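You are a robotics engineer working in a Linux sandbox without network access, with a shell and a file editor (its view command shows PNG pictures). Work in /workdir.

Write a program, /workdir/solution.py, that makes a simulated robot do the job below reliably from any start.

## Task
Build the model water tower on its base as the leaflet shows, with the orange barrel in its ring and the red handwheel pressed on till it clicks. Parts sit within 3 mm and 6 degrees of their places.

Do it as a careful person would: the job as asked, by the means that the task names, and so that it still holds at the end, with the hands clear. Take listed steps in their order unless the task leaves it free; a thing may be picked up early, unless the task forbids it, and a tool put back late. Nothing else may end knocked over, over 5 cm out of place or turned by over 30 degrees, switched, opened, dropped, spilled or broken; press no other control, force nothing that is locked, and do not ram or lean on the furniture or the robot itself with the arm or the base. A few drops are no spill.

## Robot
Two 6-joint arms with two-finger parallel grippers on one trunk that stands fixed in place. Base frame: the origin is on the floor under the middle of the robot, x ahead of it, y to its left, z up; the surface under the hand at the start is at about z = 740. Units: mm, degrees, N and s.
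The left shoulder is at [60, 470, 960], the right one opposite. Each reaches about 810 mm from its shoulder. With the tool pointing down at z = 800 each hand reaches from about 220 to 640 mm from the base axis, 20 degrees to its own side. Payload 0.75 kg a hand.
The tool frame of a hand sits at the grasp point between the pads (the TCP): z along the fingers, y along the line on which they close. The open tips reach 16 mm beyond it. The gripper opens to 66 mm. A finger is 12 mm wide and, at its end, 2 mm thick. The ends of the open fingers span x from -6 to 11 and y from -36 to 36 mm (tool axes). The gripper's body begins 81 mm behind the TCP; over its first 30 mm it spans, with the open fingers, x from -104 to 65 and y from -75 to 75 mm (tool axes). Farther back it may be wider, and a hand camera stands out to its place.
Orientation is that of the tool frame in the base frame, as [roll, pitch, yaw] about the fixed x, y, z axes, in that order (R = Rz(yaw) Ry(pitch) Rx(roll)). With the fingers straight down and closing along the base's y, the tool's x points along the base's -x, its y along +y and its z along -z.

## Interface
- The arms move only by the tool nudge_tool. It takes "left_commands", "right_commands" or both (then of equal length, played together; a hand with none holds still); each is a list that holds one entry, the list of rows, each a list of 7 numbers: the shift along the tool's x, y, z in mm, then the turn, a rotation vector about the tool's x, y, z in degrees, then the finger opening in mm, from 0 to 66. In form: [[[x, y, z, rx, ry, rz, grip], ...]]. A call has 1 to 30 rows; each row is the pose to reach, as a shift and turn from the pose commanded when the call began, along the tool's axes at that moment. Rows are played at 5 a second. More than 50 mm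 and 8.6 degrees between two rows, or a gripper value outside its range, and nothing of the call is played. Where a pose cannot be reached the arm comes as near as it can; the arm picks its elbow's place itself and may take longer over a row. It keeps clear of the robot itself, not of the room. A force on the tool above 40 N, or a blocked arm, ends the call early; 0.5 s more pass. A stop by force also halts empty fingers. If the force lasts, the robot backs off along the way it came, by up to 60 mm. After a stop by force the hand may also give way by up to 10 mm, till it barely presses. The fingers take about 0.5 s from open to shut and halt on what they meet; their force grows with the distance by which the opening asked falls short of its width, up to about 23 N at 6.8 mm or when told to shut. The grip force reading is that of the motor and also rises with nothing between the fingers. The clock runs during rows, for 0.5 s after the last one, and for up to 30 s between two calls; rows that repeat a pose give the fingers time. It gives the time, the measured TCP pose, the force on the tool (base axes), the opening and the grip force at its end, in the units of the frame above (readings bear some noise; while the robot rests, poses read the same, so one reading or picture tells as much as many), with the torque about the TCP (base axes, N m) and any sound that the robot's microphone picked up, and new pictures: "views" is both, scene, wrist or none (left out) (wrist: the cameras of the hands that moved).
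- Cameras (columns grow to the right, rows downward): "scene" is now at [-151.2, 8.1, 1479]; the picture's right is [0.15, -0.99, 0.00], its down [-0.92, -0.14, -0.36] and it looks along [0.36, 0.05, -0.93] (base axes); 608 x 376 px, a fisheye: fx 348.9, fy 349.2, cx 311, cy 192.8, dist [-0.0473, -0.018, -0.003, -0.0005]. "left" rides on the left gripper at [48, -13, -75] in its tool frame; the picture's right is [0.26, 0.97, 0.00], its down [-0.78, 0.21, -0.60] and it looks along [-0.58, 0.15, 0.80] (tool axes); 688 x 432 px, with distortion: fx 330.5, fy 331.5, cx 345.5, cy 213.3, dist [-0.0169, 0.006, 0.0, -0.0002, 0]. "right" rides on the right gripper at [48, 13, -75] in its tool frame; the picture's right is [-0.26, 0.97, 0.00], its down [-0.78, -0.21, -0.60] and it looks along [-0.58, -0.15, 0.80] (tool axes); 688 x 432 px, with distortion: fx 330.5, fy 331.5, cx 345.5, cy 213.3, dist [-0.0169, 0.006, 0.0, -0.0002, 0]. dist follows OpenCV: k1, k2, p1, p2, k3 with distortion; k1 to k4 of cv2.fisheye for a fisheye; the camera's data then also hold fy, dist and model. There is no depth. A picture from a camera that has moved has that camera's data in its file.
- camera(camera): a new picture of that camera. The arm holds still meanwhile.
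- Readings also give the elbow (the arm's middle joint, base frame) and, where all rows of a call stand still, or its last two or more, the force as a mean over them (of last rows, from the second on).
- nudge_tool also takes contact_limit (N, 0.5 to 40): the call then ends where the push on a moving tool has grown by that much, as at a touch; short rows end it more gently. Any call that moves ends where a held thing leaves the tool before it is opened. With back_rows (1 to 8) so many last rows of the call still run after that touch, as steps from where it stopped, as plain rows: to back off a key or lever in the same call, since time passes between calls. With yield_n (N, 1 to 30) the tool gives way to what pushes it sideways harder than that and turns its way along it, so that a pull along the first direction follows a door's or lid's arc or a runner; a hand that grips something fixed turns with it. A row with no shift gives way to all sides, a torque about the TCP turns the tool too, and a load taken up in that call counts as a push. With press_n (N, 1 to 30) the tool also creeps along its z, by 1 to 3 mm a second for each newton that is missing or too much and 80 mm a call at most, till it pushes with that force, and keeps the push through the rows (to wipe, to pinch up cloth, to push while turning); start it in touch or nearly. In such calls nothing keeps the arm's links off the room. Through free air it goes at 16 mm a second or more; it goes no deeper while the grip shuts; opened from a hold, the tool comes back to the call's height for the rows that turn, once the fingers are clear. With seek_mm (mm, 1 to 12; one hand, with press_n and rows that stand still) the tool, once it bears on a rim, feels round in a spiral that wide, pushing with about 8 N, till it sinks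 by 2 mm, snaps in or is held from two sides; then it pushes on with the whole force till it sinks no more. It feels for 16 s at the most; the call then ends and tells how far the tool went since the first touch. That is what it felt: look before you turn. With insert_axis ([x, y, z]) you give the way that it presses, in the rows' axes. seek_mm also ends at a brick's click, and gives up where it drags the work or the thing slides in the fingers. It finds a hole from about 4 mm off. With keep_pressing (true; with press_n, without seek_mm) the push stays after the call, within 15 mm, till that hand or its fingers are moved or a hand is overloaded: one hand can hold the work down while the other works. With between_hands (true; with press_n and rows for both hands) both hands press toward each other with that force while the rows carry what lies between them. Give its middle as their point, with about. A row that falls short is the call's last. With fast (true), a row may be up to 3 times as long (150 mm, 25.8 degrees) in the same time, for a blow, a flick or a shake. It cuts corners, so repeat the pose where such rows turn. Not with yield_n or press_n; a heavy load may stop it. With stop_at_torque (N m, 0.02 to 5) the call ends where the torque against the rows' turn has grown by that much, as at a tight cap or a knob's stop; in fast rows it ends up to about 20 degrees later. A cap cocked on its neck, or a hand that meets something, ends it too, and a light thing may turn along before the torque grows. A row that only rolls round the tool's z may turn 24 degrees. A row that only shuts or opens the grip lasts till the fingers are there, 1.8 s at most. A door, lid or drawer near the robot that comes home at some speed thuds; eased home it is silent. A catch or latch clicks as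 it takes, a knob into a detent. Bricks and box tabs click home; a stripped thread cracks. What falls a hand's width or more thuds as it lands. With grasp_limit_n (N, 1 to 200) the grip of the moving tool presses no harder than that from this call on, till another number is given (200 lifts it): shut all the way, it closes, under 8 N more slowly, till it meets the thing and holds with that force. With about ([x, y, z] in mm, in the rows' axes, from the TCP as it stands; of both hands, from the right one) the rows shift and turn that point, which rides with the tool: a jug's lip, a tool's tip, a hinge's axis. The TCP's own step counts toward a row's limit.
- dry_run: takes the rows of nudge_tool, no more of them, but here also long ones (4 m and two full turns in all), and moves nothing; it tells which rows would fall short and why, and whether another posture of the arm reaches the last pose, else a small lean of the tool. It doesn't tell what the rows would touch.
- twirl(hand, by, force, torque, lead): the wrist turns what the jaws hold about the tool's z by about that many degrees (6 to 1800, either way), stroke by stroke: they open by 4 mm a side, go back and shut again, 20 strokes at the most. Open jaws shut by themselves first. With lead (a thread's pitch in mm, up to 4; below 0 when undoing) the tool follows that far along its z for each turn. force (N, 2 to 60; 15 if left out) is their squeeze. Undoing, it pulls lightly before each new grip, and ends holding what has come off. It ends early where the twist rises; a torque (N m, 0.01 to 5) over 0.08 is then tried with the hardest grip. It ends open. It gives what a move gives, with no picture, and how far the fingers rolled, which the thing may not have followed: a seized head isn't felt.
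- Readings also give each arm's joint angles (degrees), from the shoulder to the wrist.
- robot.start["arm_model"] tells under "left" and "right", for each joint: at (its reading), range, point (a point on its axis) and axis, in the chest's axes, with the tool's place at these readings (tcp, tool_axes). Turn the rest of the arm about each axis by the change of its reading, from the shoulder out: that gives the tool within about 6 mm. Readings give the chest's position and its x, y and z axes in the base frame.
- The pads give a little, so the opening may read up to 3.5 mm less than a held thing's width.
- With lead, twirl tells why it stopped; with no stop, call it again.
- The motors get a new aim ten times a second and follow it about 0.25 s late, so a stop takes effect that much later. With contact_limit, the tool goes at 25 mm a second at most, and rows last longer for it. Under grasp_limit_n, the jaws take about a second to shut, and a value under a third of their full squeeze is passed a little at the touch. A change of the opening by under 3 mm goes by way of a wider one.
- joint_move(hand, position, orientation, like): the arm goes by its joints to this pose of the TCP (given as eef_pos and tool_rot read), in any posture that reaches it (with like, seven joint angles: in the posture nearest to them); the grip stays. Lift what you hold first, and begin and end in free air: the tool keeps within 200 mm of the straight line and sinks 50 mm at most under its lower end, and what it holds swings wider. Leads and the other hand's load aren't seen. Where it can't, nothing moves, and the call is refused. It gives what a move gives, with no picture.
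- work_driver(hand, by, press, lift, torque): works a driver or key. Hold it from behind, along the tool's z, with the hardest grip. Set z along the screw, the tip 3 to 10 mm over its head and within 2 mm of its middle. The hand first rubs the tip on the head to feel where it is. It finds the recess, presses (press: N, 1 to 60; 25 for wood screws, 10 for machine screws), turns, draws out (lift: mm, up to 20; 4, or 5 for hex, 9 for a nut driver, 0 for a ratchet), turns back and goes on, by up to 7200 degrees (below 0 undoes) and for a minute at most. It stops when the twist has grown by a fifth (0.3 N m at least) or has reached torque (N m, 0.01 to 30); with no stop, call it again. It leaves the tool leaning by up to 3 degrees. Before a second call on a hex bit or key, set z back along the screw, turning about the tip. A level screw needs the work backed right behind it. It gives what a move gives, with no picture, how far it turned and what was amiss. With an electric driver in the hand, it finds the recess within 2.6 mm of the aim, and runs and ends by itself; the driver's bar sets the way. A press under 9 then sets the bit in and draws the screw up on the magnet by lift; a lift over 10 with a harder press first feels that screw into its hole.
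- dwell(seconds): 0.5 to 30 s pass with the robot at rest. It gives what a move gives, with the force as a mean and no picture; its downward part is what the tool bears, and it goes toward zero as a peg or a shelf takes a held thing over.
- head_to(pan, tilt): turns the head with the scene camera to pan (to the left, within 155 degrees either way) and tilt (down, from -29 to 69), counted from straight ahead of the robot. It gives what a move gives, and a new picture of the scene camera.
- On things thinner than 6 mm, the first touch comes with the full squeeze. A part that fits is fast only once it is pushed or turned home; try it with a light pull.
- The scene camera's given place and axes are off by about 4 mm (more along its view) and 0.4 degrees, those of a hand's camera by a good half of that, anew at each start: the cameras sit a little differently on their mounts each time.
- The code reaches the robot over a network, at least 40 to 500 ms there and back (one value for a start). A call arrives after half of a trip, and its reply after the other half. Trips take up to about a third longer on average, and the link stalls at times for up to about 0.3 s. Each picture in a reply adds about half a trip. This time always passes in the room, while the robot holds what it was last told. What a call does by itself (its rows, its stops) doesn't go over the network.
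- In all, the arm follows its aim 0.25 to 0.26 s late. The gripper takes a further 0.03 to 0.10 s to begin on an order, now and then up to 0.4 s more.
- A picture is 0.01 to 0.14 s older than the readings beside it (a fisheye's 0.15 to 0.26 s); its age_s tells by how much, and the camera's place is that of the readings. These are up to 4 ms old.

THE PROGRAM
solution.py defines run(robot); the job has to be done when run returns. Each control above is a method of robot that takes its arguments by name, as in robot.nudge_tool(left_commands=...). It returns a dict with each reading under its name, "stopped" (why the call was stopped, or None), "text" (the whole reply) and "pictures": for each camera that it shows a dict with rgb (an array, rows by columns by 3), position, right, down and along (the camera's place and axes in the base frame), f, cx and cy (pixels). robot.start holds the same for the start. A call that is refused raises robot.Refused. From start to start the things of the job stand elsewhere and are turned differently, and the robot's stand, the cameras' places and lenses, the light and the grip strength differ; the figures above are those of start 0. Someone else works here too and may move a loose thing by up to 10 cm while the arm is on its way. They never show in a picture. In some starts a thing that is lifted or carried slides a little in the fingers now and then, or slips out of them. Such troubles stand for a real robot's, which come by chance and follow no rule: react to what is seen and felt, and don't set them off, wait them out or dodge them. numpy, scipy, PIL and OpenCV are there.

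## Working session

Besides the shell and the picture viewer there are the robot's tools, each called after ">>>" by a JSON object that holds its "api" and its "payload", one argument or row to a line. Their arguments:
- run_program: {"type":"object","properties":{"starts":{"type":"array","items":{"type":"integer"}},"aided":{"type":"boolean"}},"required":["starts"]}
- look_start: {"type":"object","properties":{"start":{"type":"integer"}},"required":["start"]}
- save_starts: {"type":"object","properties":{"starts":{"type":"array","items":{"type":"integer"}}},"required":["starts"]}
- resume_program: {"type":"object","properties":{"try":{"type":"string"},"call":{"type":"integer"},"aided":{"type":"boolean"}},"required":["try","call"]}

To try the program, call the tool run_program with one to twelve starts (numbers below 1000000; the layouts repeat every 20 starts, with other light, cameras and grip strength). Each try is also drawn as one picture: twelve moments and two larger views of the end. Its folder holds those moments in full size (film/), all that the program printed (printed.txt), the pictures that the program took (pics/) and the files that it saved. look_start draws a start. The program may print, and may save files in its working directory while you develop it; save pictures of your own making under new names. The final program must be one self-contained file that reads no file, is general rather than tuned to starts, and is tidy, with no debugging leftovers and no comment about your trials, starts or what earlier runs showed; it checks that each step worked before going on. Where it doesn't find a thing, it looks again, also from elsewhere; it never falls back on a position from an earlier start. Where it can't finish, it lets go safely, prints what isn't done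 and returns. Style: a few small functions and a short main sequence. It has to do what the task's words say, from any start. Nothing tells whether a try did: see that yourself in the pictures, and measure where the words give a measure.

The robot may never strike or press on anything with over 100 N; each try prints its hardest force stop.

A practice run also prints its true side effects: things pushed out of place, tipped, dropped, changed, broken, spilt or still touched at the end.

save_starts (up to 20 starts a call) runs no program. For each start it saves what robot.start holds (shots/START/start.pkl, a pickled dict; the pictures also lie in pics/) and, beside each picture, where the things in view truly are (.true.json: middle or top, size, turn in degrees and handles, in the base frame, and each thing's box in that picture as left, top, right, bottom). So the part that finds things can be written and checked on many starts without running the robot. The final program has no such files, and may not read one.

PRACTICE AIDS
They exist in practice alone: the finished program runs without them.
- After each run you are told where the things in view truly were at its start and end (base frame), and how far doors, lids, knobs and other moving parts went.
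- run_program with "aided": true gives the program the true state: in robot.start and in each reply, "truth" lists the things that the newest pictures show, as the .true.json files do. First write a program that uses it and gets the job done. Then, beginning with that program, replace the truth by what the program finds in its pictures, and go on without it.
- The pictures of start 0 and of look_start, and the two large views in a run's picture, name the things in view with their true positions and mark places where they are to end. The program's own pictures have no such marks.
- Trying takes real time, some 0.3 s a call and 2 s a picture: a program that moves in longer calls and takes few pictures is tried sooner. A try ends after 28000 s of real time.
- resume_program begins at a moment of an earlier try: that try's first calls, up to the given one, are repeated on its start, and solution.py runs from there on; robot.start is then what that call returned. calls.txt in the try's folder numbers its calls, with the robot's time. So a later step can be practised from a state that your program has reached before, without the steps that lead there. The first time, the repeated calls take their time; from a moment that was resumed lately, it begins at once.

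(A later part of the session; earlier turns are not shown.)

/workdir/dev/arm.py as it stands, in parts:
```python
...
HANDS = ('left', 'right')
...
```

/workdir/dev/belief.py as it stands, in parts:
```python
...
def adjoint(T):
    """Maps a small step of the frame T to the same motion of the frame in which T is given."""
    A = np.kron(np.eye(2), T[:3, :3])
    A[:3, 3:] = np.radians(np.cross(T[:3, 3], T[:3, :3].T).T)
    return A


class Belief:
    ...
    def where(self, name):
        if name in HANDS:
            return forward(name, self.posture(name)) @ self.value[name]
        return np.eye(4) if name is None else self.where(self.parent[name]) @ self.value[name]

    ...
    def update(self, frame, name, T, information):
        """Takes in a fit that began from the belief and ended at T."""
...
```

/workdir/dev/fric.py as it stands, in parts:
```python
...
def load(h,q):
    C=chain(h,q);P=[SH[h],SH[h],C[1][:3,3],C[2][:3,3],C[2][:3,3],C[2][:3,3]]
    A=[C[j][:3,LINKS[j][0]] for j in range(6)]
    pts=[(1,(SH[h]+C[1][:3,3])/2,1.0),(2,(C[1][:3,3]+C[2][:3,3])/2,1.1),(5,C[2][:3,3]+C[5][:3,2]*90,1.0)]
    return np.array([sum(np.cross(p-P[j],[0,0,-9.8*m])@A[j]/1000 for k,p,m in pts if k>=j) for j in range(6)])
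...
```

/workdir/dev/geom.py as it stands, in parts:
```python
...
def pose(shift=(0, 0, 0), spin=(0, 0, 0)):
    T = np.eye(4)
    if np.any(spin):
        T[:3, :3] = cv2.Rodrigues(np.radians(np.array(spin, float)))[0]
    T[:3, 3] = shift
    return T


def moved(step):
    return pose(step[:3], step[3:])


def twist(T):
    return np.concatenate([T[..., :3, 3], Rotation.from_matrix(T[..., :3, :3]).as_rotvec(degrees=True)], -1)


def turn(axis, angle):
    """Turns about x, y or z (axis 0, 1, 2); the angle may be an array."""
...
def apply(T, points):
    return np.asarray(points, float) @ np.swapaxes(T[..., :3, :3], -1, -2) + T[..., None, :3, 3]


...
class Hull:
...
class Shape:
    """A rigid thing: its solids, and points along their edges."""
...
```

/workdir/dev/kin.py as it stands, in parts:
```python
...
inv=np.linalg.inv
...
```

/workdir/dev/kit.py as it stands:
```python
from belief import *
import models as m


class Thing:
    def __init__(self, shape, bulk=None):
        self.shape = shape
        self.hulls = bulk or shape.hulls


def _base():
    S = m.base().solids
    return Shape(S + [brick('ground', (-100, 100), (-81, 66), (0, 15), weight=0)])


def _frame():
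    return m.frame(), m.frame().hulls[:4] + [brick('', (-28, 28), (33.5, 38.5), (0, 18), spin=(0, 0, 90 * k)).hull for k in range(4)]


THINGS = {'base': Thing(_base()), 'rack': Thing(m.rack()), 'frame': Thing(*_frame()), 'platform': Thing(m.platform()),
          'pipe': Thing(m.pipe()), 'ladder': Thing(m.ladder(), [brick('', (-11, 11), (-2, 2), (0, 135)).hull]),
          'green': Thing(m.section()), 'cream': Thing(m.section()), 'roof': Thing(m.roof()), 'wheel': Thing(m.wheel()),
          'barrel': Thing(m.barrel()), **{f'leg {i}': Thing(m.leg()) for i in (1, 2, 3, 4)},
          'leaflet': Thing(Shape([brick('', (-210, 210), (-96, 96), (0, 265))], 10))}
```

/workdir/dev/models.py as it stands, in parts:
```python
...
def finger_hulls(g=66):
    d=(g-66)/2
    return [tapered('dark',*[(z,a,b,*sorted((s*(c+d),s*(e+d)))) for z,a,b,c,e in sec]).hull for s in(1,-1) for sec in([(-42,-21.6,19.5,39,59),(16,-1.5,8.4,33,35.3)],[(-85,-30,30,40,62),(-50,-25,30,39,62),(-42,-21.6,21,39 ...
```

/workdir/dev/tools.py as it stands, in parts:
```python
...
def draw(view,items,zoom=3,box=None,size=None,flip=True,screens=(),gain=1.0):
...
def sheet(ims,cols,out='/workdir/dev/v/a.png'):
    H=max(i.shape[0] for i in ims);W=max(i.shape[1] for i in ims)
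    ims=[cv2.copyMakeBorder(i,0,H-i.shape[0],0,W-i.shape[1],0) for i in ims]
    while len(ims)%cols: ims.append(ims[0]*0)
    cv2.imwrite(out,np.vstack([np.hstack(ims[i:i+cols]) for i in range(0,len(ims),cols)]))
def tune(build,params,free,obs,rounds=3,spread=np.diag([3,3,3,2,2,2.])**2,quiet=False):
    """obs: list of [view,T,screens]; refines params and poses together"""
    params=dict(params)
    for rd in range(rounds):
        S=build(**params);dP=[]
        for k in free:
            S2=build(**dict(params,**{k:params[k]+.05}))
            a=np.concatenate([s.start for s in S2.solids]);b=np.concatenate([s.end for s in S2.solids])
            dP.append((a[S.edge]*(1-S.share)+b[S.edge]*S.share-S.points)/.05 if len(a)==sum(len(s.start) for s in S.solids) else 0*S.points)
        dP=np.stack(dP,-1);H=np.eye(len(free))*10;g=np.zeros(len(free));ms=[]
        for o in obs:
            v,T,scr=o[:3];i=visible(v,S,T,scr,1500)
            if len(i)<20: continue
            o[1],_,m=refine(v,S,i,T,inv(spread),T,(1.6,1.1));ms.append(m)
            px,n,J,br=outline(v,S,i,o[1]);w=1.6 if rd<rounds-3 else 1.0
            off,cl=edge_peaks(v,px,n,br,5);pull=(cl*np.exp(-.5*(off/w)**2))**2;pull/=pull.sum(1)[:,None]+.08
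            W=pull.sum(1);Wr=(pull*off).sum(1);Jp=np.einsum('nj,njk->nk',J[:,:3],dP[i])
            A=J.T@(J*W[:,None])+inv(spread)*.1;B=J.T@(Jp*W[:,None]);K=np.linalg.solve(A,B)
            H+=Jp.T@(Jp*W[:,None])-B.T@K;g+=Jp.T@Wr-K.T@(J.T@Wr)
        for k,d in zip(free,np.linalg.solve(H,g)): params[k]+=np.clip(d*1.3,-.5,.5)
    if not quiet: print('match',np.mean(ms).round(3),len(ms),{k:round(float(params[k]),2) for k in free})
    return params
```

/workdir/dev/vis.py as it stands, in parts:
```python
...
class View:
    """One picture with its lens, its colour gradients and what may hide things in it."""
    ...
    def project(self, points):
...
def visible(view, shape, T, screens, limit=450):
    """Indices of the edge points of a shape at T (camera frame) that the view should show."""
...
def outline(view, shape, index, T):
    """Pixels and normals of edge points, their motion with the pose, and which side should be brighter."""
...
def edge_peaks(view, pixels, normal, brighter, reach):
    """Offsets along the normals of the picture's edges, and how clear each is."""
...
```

View /workdir/dev/v/a.png

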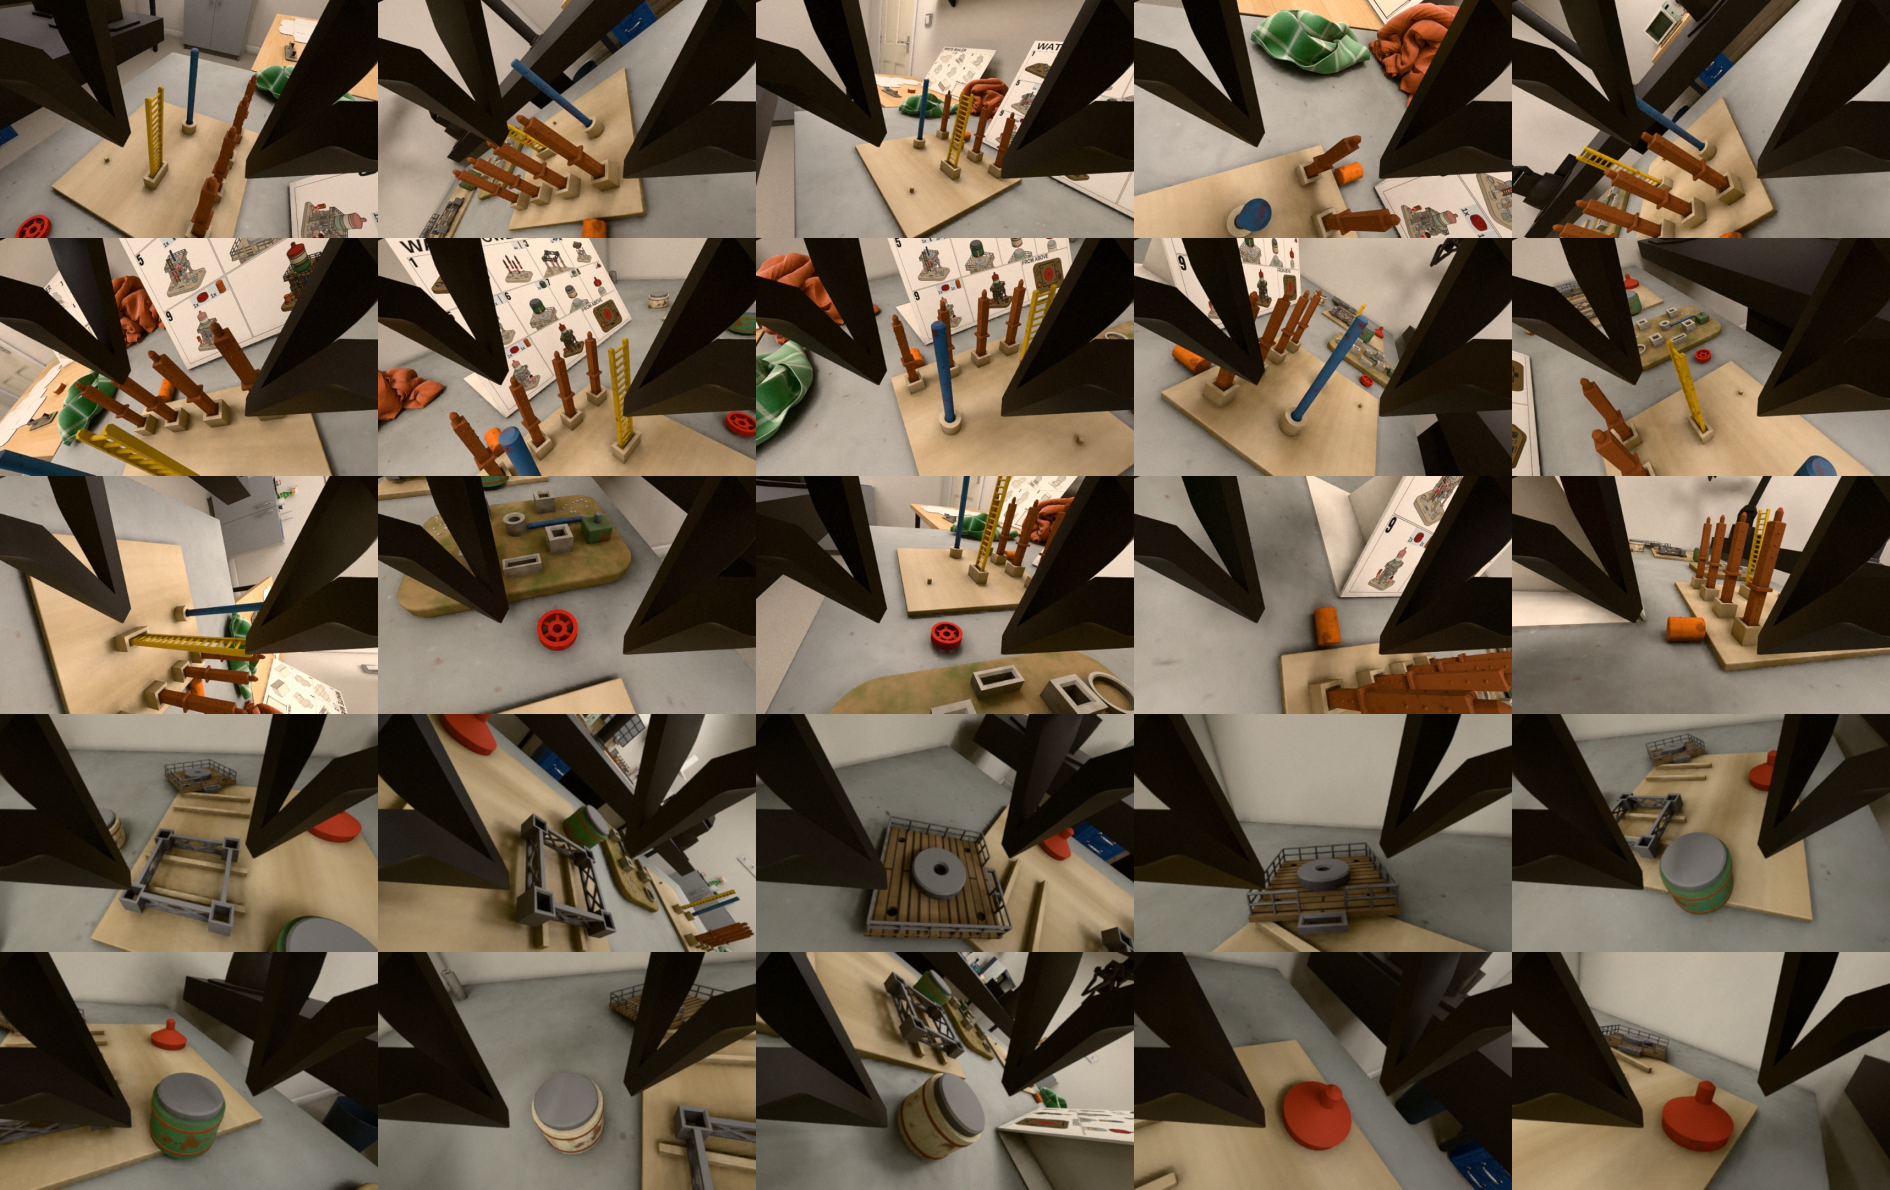

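```bash
cd /workdir/dev; cat > data10.py <<'EOF'
from tools import *
from belief import *
import models as m
NAMES={'tower base':'base','girder board':'rack','grey brace frame':'frame','tower platform':'platform','blue standpipe':'pipe','yellow model ladder':'ladder','green tank section':'green','cream tank section':'cream','red tank roof':'roof','red handwheel':'wheel','orange model barrel':'barrel','water tower leaflet':'leaflet','tank board':'board'}
def truth_poses(truth):
    out={};legs=[]
    for t in truth:
        name=NAMES.get(t['name'],'leg' if t['name']=='tower leg' else None)
        if name is None: continue
        T=pose(t['centre'],[0,0,t['yaw']+(90 if name=='rack' else 0)])
        if name=='barrel' and t['tilt']>60: T=T@turn(0,90)
        T=T@pose([0,{'base':8,'platform':6.5}.get(name,0),-t['size'][2]/2])
        if name=='leg': legs.append((T,t['tilt']))
        else: out[name]=(T,t['tilt'])
    for i,l in enumerate(legs): out[f'leg {i+1}']=l
    return out
def load10(n):
    D=pickle.load(open(f'/workdir/runs/010_start{n}/log.pkl','rb'));b=D['belief']
    for h in HANDS: b.value[h]=np.eye(4)
    for e in D['log']:
        e['view']=View(e['pic'])
        if e['h']=='scene': continue
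        b.joints=dict(e['q']);e['C']=b.where(e['h']+' eye');e['tool']=b.where(e['h'])
        e['screens']=[(finger_hulls(66),inv(e['C'])@e['tool'],1.0)]
    P={}
    for t in D['truths']:
        tp=truth_poses(t)
        if 'leg 4' not in tp: tp={k:v for k,v in tp.items() if not k.startswith('leg')}
        P.update(tp)
    D['P']=P
    return D
EOF
python -c "
from data10 import *
import kit
D=load10(13);b=D['belief']
for k in b.value:
    if 'joints' in k or 'sag' in k: print(k,b.value[k],np.sqrt(np.diag(b.cov[b.slot[k],b.slot[k]])))
ims=[]
for i in (8,10,14,15,19,21,29,31,33,35,37,39):
    e=D['log'][i];items=[(kit.THINGS[k].shape,inv(e['C'])@T) for k,(T,_) in D['P'].items() if k in kit.THINGS and k!='leaflet']
    ims.append(draw(e['view'],items,zoom=.9,box=(0,0,688,432),screens=e['screens']))
sheet(ims,3)
"
```

```text
left joints [ 0.39 -0.5   0.18 -2.3  -2.7  -0.4 ] [0.06 0.18 0.21 0.07 0.09 0.15]
left sag [ 0.    0.19  0.3   0.05 -0.08  0.  ] [0.   0.12 0.27 0.13 0.12 0.  ]
right joints [ 0.14  0.27 -0.12 -1.43 -0.93  2.04] [0.07 0.2  0.28 0.07 0.1  0.13]
right sag [ 0.   -0.05  0.14 -0.03 -0.06  0.  ] [0.   0.16 0.37 0.11 0.13 0.  ]
```

View /workdir/dev/v/a.png

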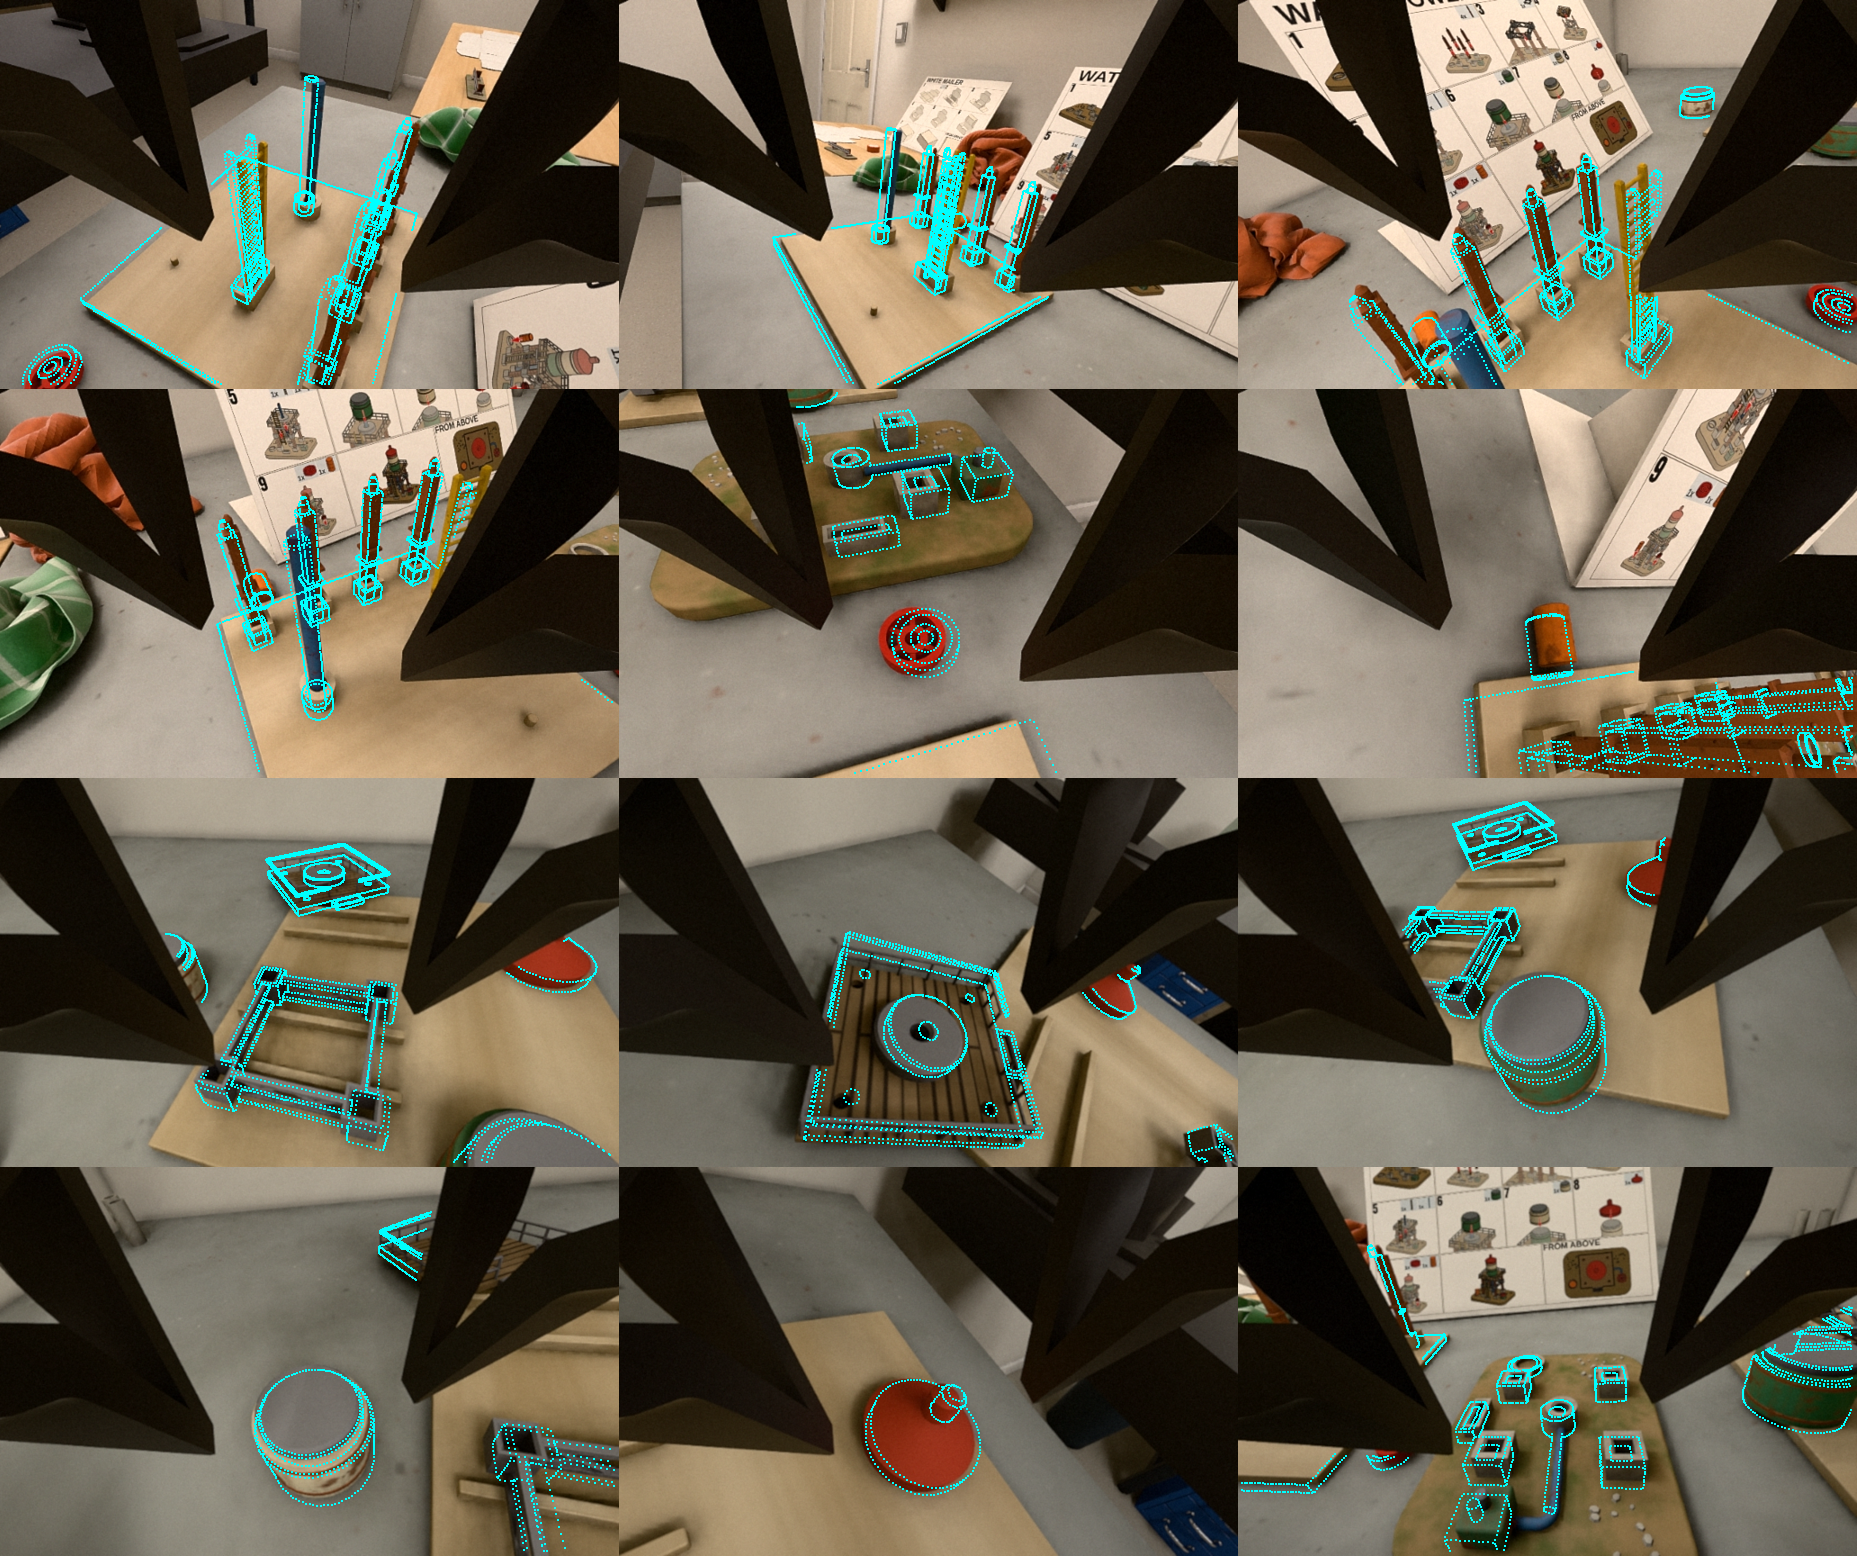

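```bash
cd /workdir/dev; python -c "
from data10 import *
D=load10(13)
seen=set()
for t in D['truths']:
    for x in t:
        if x['name'] not in seen and 'size' in x: seen.add(x['name']);print(x['name'],x['centre'],x['size'],x['yaw'],x['tilt'],x.get('foot_top_z'))
"
cat > ba.py <<'EOF'
from data10 import *
def dpoints(build,params,free):
    S=build(**params);out=[]
    for k in free:
        S2=build(**dict(params,**{k:params[k]+.02}))
        a=np.concatenate([s.start for s in S2.solids]);b=np.concatenate([s.end for s in S2.solids])
        out.append((a[S.edge]*(1-S.share)+b[S.edge]*S.share-S.points)/.02 if len(a)==sum(len(s.start) for s in S.solids) else 0*S.points)
    return S,(np.stack(out,-1) if free else np.zeros(S.points.shape+(0,)))
class BA:
    """pics: dict key->(entry); inst: dict key->[model, T, T0, spread]; obs: (pickey, instkey)"""
    def __init__(s): s.pics={};s.inst={};s.obs=[];s.params={};s.free={};s.cam_sd=np.array([1.2,1.2,1.2,.3,.3,.3]);s.match={}
    def model(s,name,free=(),**over):
        s.params[name]={**m.defaults(getattr(m,name)),**s.params.get(name,{}),**over};s.params[name]={k:v for k,v in s.params[name].items() if k in m.defaults(getattr(m,name))};s.free[name]=list(free)
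    def shape(s,name): return getattr(m,name)(**s.params[name])
    def screens(s,pk,ik,S):
        e=s.pics[pk];return e['screens']+[(S[i[0]].hulls,inv(e['C'])@i[1],.7) for k,i in s.inst.items() if k[0]==ik[0] and k!=ik and i[0] in('leg','pipe','section','barrel','roof')]
    def step(s,w=1.2,only=None,cams=True):
        S={};dP={};slot={};n=0
        for k in s.params: S[k],dP[k]=dpoints(getattr(m,k),s.params[k],s.free[k]);slot[k]=np.arange(n,n+len(s.free[k]));n+=len(s.free[k])
        nP=n
        for k in [*(('p',k) for k in s.pics),*(('i',k) for k in s.inst)]: slot[k]=np.arange(n,n+6);n+=6
        H=np.zeros((n,n));g=np.zeros(n);H[np.arange(nP),np.arange(nP)]=2
        for k,e in s.pics.items():
            K=np.diag((s.cam_sd if cams else s.cam_sd*1e-3)**-2.);i=slot['p',k];H[np.ix_(i,i)]+=K
            if cams: g[i]-=K@twist(inv(e['C0'])@e['C'])
        for k,(mod,T,T0,sd) in s.inst.items():
            K=np.diag(np.array(sd,float)**-2);i=slot['i',k];H[np.ix_(i,i)]+=K;g[i]-=K@twist(inv(T0)@T)
        for pk,ik in s.obs:
            mod,O=s.inst[ik][:2]
            if only and mod not in only: continue
            e=s.pics[pk];v=e['view'];T=inv(e['C'])@O
            idx=visible(v,S[mod],T,s.screens(pk,ik,S),900)
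            if len(idx)<20: continue
            px,nn,J,br=outline(v,S[mod],idx,T);off,cl=edge_peaks(v,px,nn,br,int(2.5*w+2));pull=cl*np.exp(-.5*(off/w)**2);wt=S[mod].weight[idx]
            s.match[pk,ik]=pull.max(1)@wt/wt.sum();pull=pull**2;pull*=(wt/(pull.sum(1)+.08))[:,None]*min(1,60/wt.sum())/.4**2/max(w,1)**2
            A=np.c_[np.einsum('nj,njk->nk',J[:,:3],dP[mod][idx]),J,-J@adjoint(inv(T))];i=np.r_[slot[mod],slot['i',ik],slot['p',pk]]
            H[np.ix_(i,i)]+=A.T@(A*pull.sum(1)[:,None]);g[i]+=A.T@(pull*off).sum(1)
        d=np.linalg.solve(H,g)*1.3
        for k in s.params:
            for f,x in zip(s.free[k],d[slot[k]]): s.params[k][f]+=float(np.clip(x,-.6,.6))
        for k,e in s.pics.items(): e['C']=e['C']@moved(d[slot['p',k]])
        for k,i in s.inst.items(): i[1]=i[1]@moved(d[slot['i',k]])
    def report(s,names=None):
        for k in names or s.params:
            ms=[v for (p,i),v in s.match.items() if s.inst[i][0]==k and (p,i) in s.obs]
            print(k,np.mean(ms).round(2) if ms else '-',len(ms),','.join(f'{f}={s.params[k][f]:.2f}' for f in s.free[k]))
    def show(s,mod,count=12,cols=4,size=450,gain=1.2,bare=False,skip=0):
        S={k:s.shape(k) for k in s.params};o=[(norm((inv(s.pics[p]['C'])@s.inst[i][1])[:3,3]),p,i) for p,i in s.obs if s.inst[i][0]==mod];ims=[]
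        for _,p,i in sorted(o)[skip:skip+count]:
            e=s.pics[p];T=inv(e['C'])@s.inst[i][1];scr=s.screens(p,i,S);idx=visible(e['view'],S[mod],T,scr,3000)
            if len(idx)<5: continue
            P=e['view'].project(apply(T,S[mod].points[idx]));box=np.r_[np.maximum(P.min(0)-12,0),np.minimum(P.max(0)+12,e['view'].size)].astype(int)
            if bare: ims.append(draw(e['view'],[(S[mod],pose((0,0,-999)))],box=box,size=size,gain=gain))
            ims.append(draw(e['view'],[(S[mod],T)],box=box,size=size,screens=scr,gain=gain));cv2.putText(ims[-1],f'{p} {s.match.get((p,i),0):.2f}',(3,14),0,.45,(0,255,255))
        sheet(ims,cols)
    def save(s,f='/workdir/dev/ba.pkl'):
        pickle.dump(dict(C={k:e['C'] for k,e in s.pics.items()},inst=s.inst,obs=s.obs,params=s.params),open(f,'wb'))
def setup(f='/workdir/dev/ba.pkl'):
    B=BA()
    for n in (3,9,13):
        D=load10(n)
        for i,e in enumerate(D['log']):
            if e['h']!='scene' and e['tag']!='start': e['C0']=e['C'];B.pics[n,i]=e;del e['pic']
        for k,(T,tl) in D['P'].items():
            mod={'green':'section','cream':'section'}.get(k,k.split()[0])
            if hasattr(m,mod):
                t=.15 if tl==0 and mod not in('leg','pipe','ladder') else tl%90+1
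                B.inst[n,k]=[mod,T,T,[.5,.5,.3,t,t,.4 if mod in('base','rack','frame','platform','leg','ladder') else 5] if tl<60 else [.5,.5,.5,.3,.5,5]]
                if mod not in B.params: B.model(mod)
    if f:
        d=pickle.load(open(f,'rb'));B.inst.update(d['inst']);B.obs=d['obs']
        for k,v in d['params'].items(): B.params[k]=v;B.model(k)
        for k,C in d['C'].items(): B.pics[k]['C']=C
    return B
EOF
python -c "
from ba import *
B=setup(None)
ims=[]
for k,box in [((13,8),(330,30,520,330)),((13,15),(200,20,500,330)),((13,22),(60,100,400,400)),((9,12),(200,0,520,300))]:
    ims.append(draw(B.pics[k]['view'],[(m.leg(),pose((0,0,-999)))],box=box,size=900,gain=1.2))
sheet(ims,2)
"
```

```text
tower base [340.0, -18.0, 759.0] [201.0, 147.0, 39.0] -180.0 0 [740.0, 779.0]
tower leg [480.0, 320.0, 805.0] [16.0, 16.0, 114.0] -90.0 0 [748.0, 862.0]
grey brace frame [465.0, -240.0, 765.0] [88.0, 88.0, 18.0] -90.0 0 [756.0, 774.0]
tower platform [503.0, -459.0, 760.0] [104.0, 117.0, 22.0] -143.0 7 [740.0, 780.0]
blue standpipe [405.0, 300.0, 816.0] [10.0, 10.0, 137.0] -90.0 0 [748.0, 885.0]
yellow model ladder [409.0, 200.0, 815.0] [22.0, 4.0, 135.0] -90.0 3 [748.0, 883.0]
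green tank section [368.0, -183.0, 769.0] [56.0, 56.0, 43.0] -28.0 0 [748.0, 791.0]
cream tank section [589.0, -274.0, 761.0] [56.0, 56.0, 43.0] 55.0 0 [740.0, 783.0]
red tank roof [314.0, -357.0, 768.0] [60.0, 60.0, 41.0] -32.0 0 [748.0, 789.0]
orange model barrel [535.0, 304.0, 751.0] [22.0, 22.0, 32.0] -92.0 90 [738.0, 764.0]
red handwheel [325.0, 90.0, 746.0] [28.0, 28.0, 12.0] -102.0 0 [740.0, 752.0]
girder board [405.0, 240.0, 753.0] [220.0, 220.0, 26.0] -90.0 0 [740.0, 766.0]
water tower leaflet [682.0, 73.0, 873.0] [420.0, 193.0, 265.0] -85.0 0 [740.0, 1005.0]
tank board [405.0, -310.0, 748.0] [280.0, 250.0, 16.0] -90.0 0 [740.0, 756.0]
model culvert pipe [945.0, -550.0, 770.0] [24.0, 24.0, 60.0] -90.0 0 [740.0, 800.0]
```

View /workdir/dev/v/a.png

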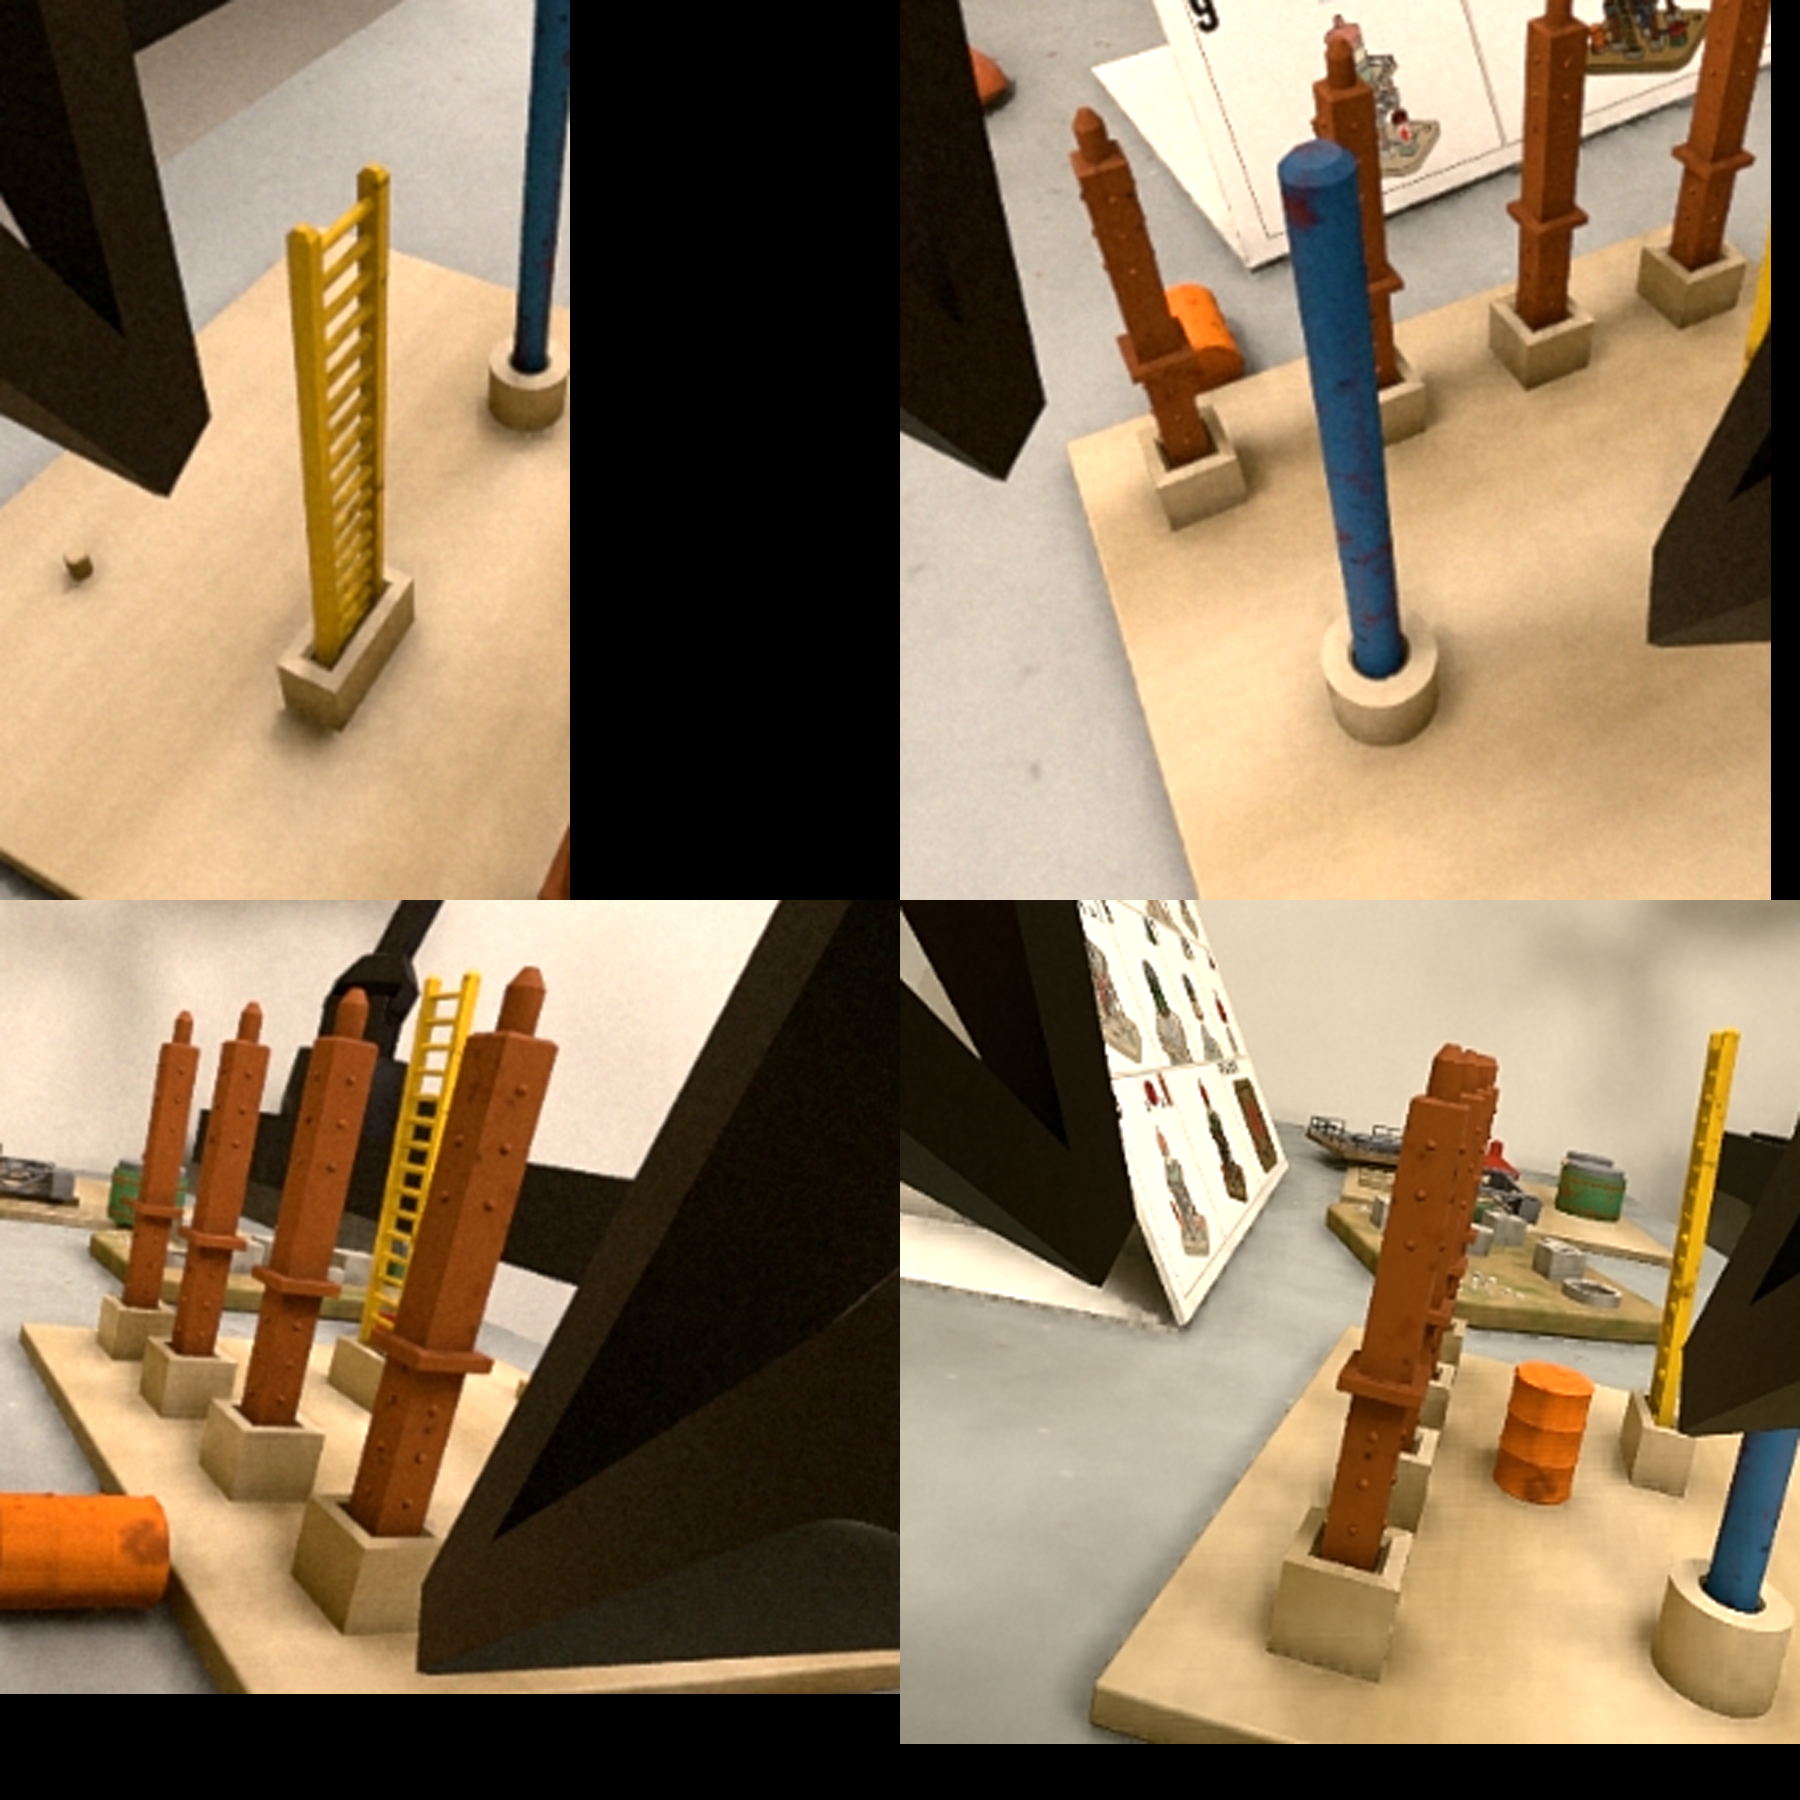

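```bash
cd /workdir/dev; cat > ba1.py <<'EOF'
from ba import *
import copy
B=setup(None)
B.model('rack',z1=26,pz=26,az=26,o=10,m=7.2,po=10.5,pm=6.5,ao=6.5,am=3.5,al=9.5)
S={k:B.shape(k) for k in B.params}
def composite(n,names):
    sol=[]
    for k in names:
        if (n,k) not in B.inst: continue
        mod,T=B.inst[n,k][:2]
        for s in S[mod].solids:
            s=copy.copy(s);s.start=apply(T,s.start);s.end=apply(T,s.end);s.normals=s.normals@T[:3,:3].T;s.hull=Hull(apply(T,s.hull.corners));sol.append(s)
    return Shape(sol,3)
for n in (3,9,13):
    CL=composite(n,['rack','leg 1','leg 2','leg 3','leg 4','pipe','base']);
    for pk,e in B.pics.items():
        if pk[0]!=n: continue
        if e['h']=='left':
            T=inv(e['C']);A=adjoint(e['C']);sp=A@np.diag([2.5,2.5,2.5,.6,.6,.6])**2@A.T
            T2,_,mt,c=fit(e['view'],CL,T,sp,e['screens'])
            if mt>.25: e['C']=inv(T2)
            print(pk,e['tag'],round(mt,2),c,twist(inv(e['C0'])@e['C']))
        for ik,(mod,O,_,_) in B.inst.items():
            if ik[0]!=n: continue
            T=inv(e['C'])@O
            if T[2,3]>60 and norm(T[:3,3])<(420 if mod in('rack','base','leg','pipe') else 300) and len(visible(e['view'],S[mod],T,e['screens']))>35:
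                if mod in('base','rack','leg','pipe') or (e['tag']==ik[1]) or mod=='ladder': B.obs.append((pk,ik))
B.save()
EOF
time python ba1.py 2>&1 | tail -62
```

```text
(3, 3) base 0.78 450 [-3.89 -1.84  1.62  0.72 -0.38  0.78]
(3, 4) base 0.62 424 [ 0.16 -2.18 -3.62  0.62 -0.42  0.48]
(3, 5) base 0.75 450 [ 0.03  0.16  4.85 -0.47 -0.97  0.08]
(3, 6) base 0.76 450 [ 4.91 -0.59  4.34 -0.8  -0.45  0.78]
(3, 7) base 0.74 450 [-2.69 -0.89 -0.89  0.41 -0.97  0.1 ]
(3, 8) rack 0.45 450 [-0.46 -2.24 -1.15  0.57 -0.31  0.91]
(3, 9) rack 0.53 450 [ 2.63 -7.25  2.49 -0.92 -0.16  0.33]
(3, 10) rack 0.45 450 [ 0.21 -7.3   3.93 -1.14  0.05 -0.27]
(3, 11) leg 1 0.49 450 [ 2.05 -7.54 -0.93 -0.62 -0.17  0.92]
(3, 12) leg 1 0.49 450 [ 3.2  -6.34  3.13 -1.02 -0.3  -0.01]
(3, 13) leg 3 0.52 450 [ 2.6  -5.56  0.43 -0.47 -0.1   0.81]
(3, 14) leg 3 0.43 450 [-1.32 -1.46 -1.05  0.52 -0.81  0.34]
(3, 15) pipe 0.5 450 [-1.19 -3.92 -1.57  0.19 -0.13  0.7 ]
(3, 16) pipe 0.52 450 [-1.3  -0.33  1.78  0.03 -1.    0.11]
(3, 17) ladder 0.43 450 [-1.79 -0.95 -0.13  0.62 -0.55  0.71]
(3, 18) ladder 0.56 450 [ 0.89 -0.39  2.68 -0.9  -0.86  0.01]
(3, 19) wheel 0.53 439 [ 4.76 -1.44  6.52 -0.22 -0.89 -0.06]
(3, 20) barrel 0.49 450 [ 5.19 -0.16  4.76 -0.4  -0.63  0.52]
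(3, 21) barrel 0.43 450 [ 2.5   0.09 -3.11  0.92  0.4   0.85]
(3, 22) base 0.76 450 [ 1.84  1.82  4.18 -0.79 -0.66  0.65]
(9, 3) base 0.8 450 [-2.69 -2.24  0.91  0.48 -0.17  0.68]
(9, 4) base 0.76 450 [-0.49  1.03  4.04  0.15 -0.7   0.31]
(9, 5) base 0.57 450 [ 1.9  -1.79 -2.7   0.34  0.06  0.3 ]
(9, 6) base 0.78 450 [ 3.16  0.13  4.   -0.42 -0.4   0.48]
(9, 7) base 0.71 450 [-1.07  1.09  1.86 -0.6  -0.5   0.3 ]
(9, 8) rack 0.48 450 [ 0.18  1.75  2.3  -0.01 -0.32  0.41]
(9, 9) rack 0.44 450 [ 3.65 -0.84  4.24 -0.17 -0.57  0.  ]
(9, 10) rack 0.5 450 [ 2.03  1.73 -1.65  0.63 -0.08  0.38]
(9, 11) leg 1 0.46 450 [ 1.35  1.39  3.18 -0.25 -0.24  0.43]
(9, 12) leg 1 0.39 450 [ 1.93 -0.48  3.46 -0.03 -0.47  0.13]
(9, 13) leg 3 0.48 450 [ 0.22  1.55  2.37 -0.07 -0.28  0.32]
(9, 14) leg 3 0.43 450 [-3.27  0.15 -1.2  -0.34 -0.19  0.19]
(9, 15) pipe 0.49 450 [-2.95 -0.49  1.1  -0.12 -0.22 -0.07]
(9, 16) pipe 0.45 450 [ 1.35  1.05  3.42  0.15 -0.45  0.23]
(9, 17) ladder 0.56 450 [ 2.7  -0.15  4.01 -0.28 -0.48  0.47]
(9, 18) ladder 0.48 450 [-0.74  1.38  2.38  0.74 -0.55  0.16]
(9, 19) wheel 0.84 56 [-1.09  0.78  2.75  0.27 -0.25  0.77]
(9, 20) wheel 0.5 450 [-0.05 -1.98 -2.54  0.1  -0.24  0.41]
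(9, 21) barrel 0.37 450 [-3.41  1.1   0.65  0.1  -0.14  0.1 ]
(9, 22) base 0.71 450 [-0.83  1.33  1.9  -0.62 -0.58  0.28]
(13, 3) base 0.7 450 [ 2.76 -1.92 -4.01  0.01  0.22 -0.04]
(13, 4) base 0.73 450 [-5.75 -1.97  0.45 -0.09  0.02 -0.03]
(13, 5) base 0.72 450 [-0.81 -3.16 -5.13 -0.07 -0.03  0.01]
(13, 6) base 0.61 450 [ 4.97 -2.03 -2.54 -0.    0.04 -0.28]
(13, 7) base 0.69 323 [ 3.08 -2.21 -4.83 -0.22  0.05 -0.08]
(13, 8) rack 0.49 450 [ 2.85  4.2   3.78  0.07  0.45 -0.24]
(13, 9) rack 0.47 450 [-5.1   6.54  2.72  0.21  0.33 -0.07]
(13, 10) rack 0.46 450 [ 4.09  0.57 -2.6  -0.11  0.38 -0.17]
(13, 11) leg 1 0.45 450 [ 6.58  1.86 -2.2  -0.16  0.17 -0.28]
(13, 12) leg 1 0.51 450 [-3.    6.52  4.91  0.16  0.24 -0.1 ]
(13, 13) leg 3 0.49 450 [ 3.53 -5.42 -2.16  0.1   0.21 -0.48]
(13, 14) leg 3 0.47 450 [-2.45 -3.38 -6.22 -0.16  0.33 -0.25]
(13, 15) pipe 0.53 450 [-0.2  -5.15 -5.4  -0.12  0.2  -0.24]
(13, 16) pipe 0.48 450 [-4.57 -6.31 -4.01 -0.38  0.18 -0.08]
(13, 17) ladder 0.52 450 [-5.26 -0.02  1.04 -0.25 -0.05 -0.11]
(13, 18) ladder 0.46 450 [-0.8   4.93  1.43 -0.49  0.12 -0.21]
(13, 19) wheel 0.69 450 [-6.33 -0.89 -0.4  -0.21  0.13 -0.03]
(13, 20) wheel 0.49 450 [ 5.87  1.23 -0.4   0.05  0.21 -0.22]
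(13, 21) barrel 0.26 450 [ 2.42 -3.01 -2.95  1.07  0.09 -0.38]
(13, 22) barrel 0.5 450 [-8.65 -2.87 -1.39 -0.15  0.32 -0.06]
(13, 23) base 0.71 450 [ 1.41 -3.14 -5.05 -0.1  -0.1  -0.04]
real	0m15.407s
user	0m13.883s
sys	0m2.132s
```

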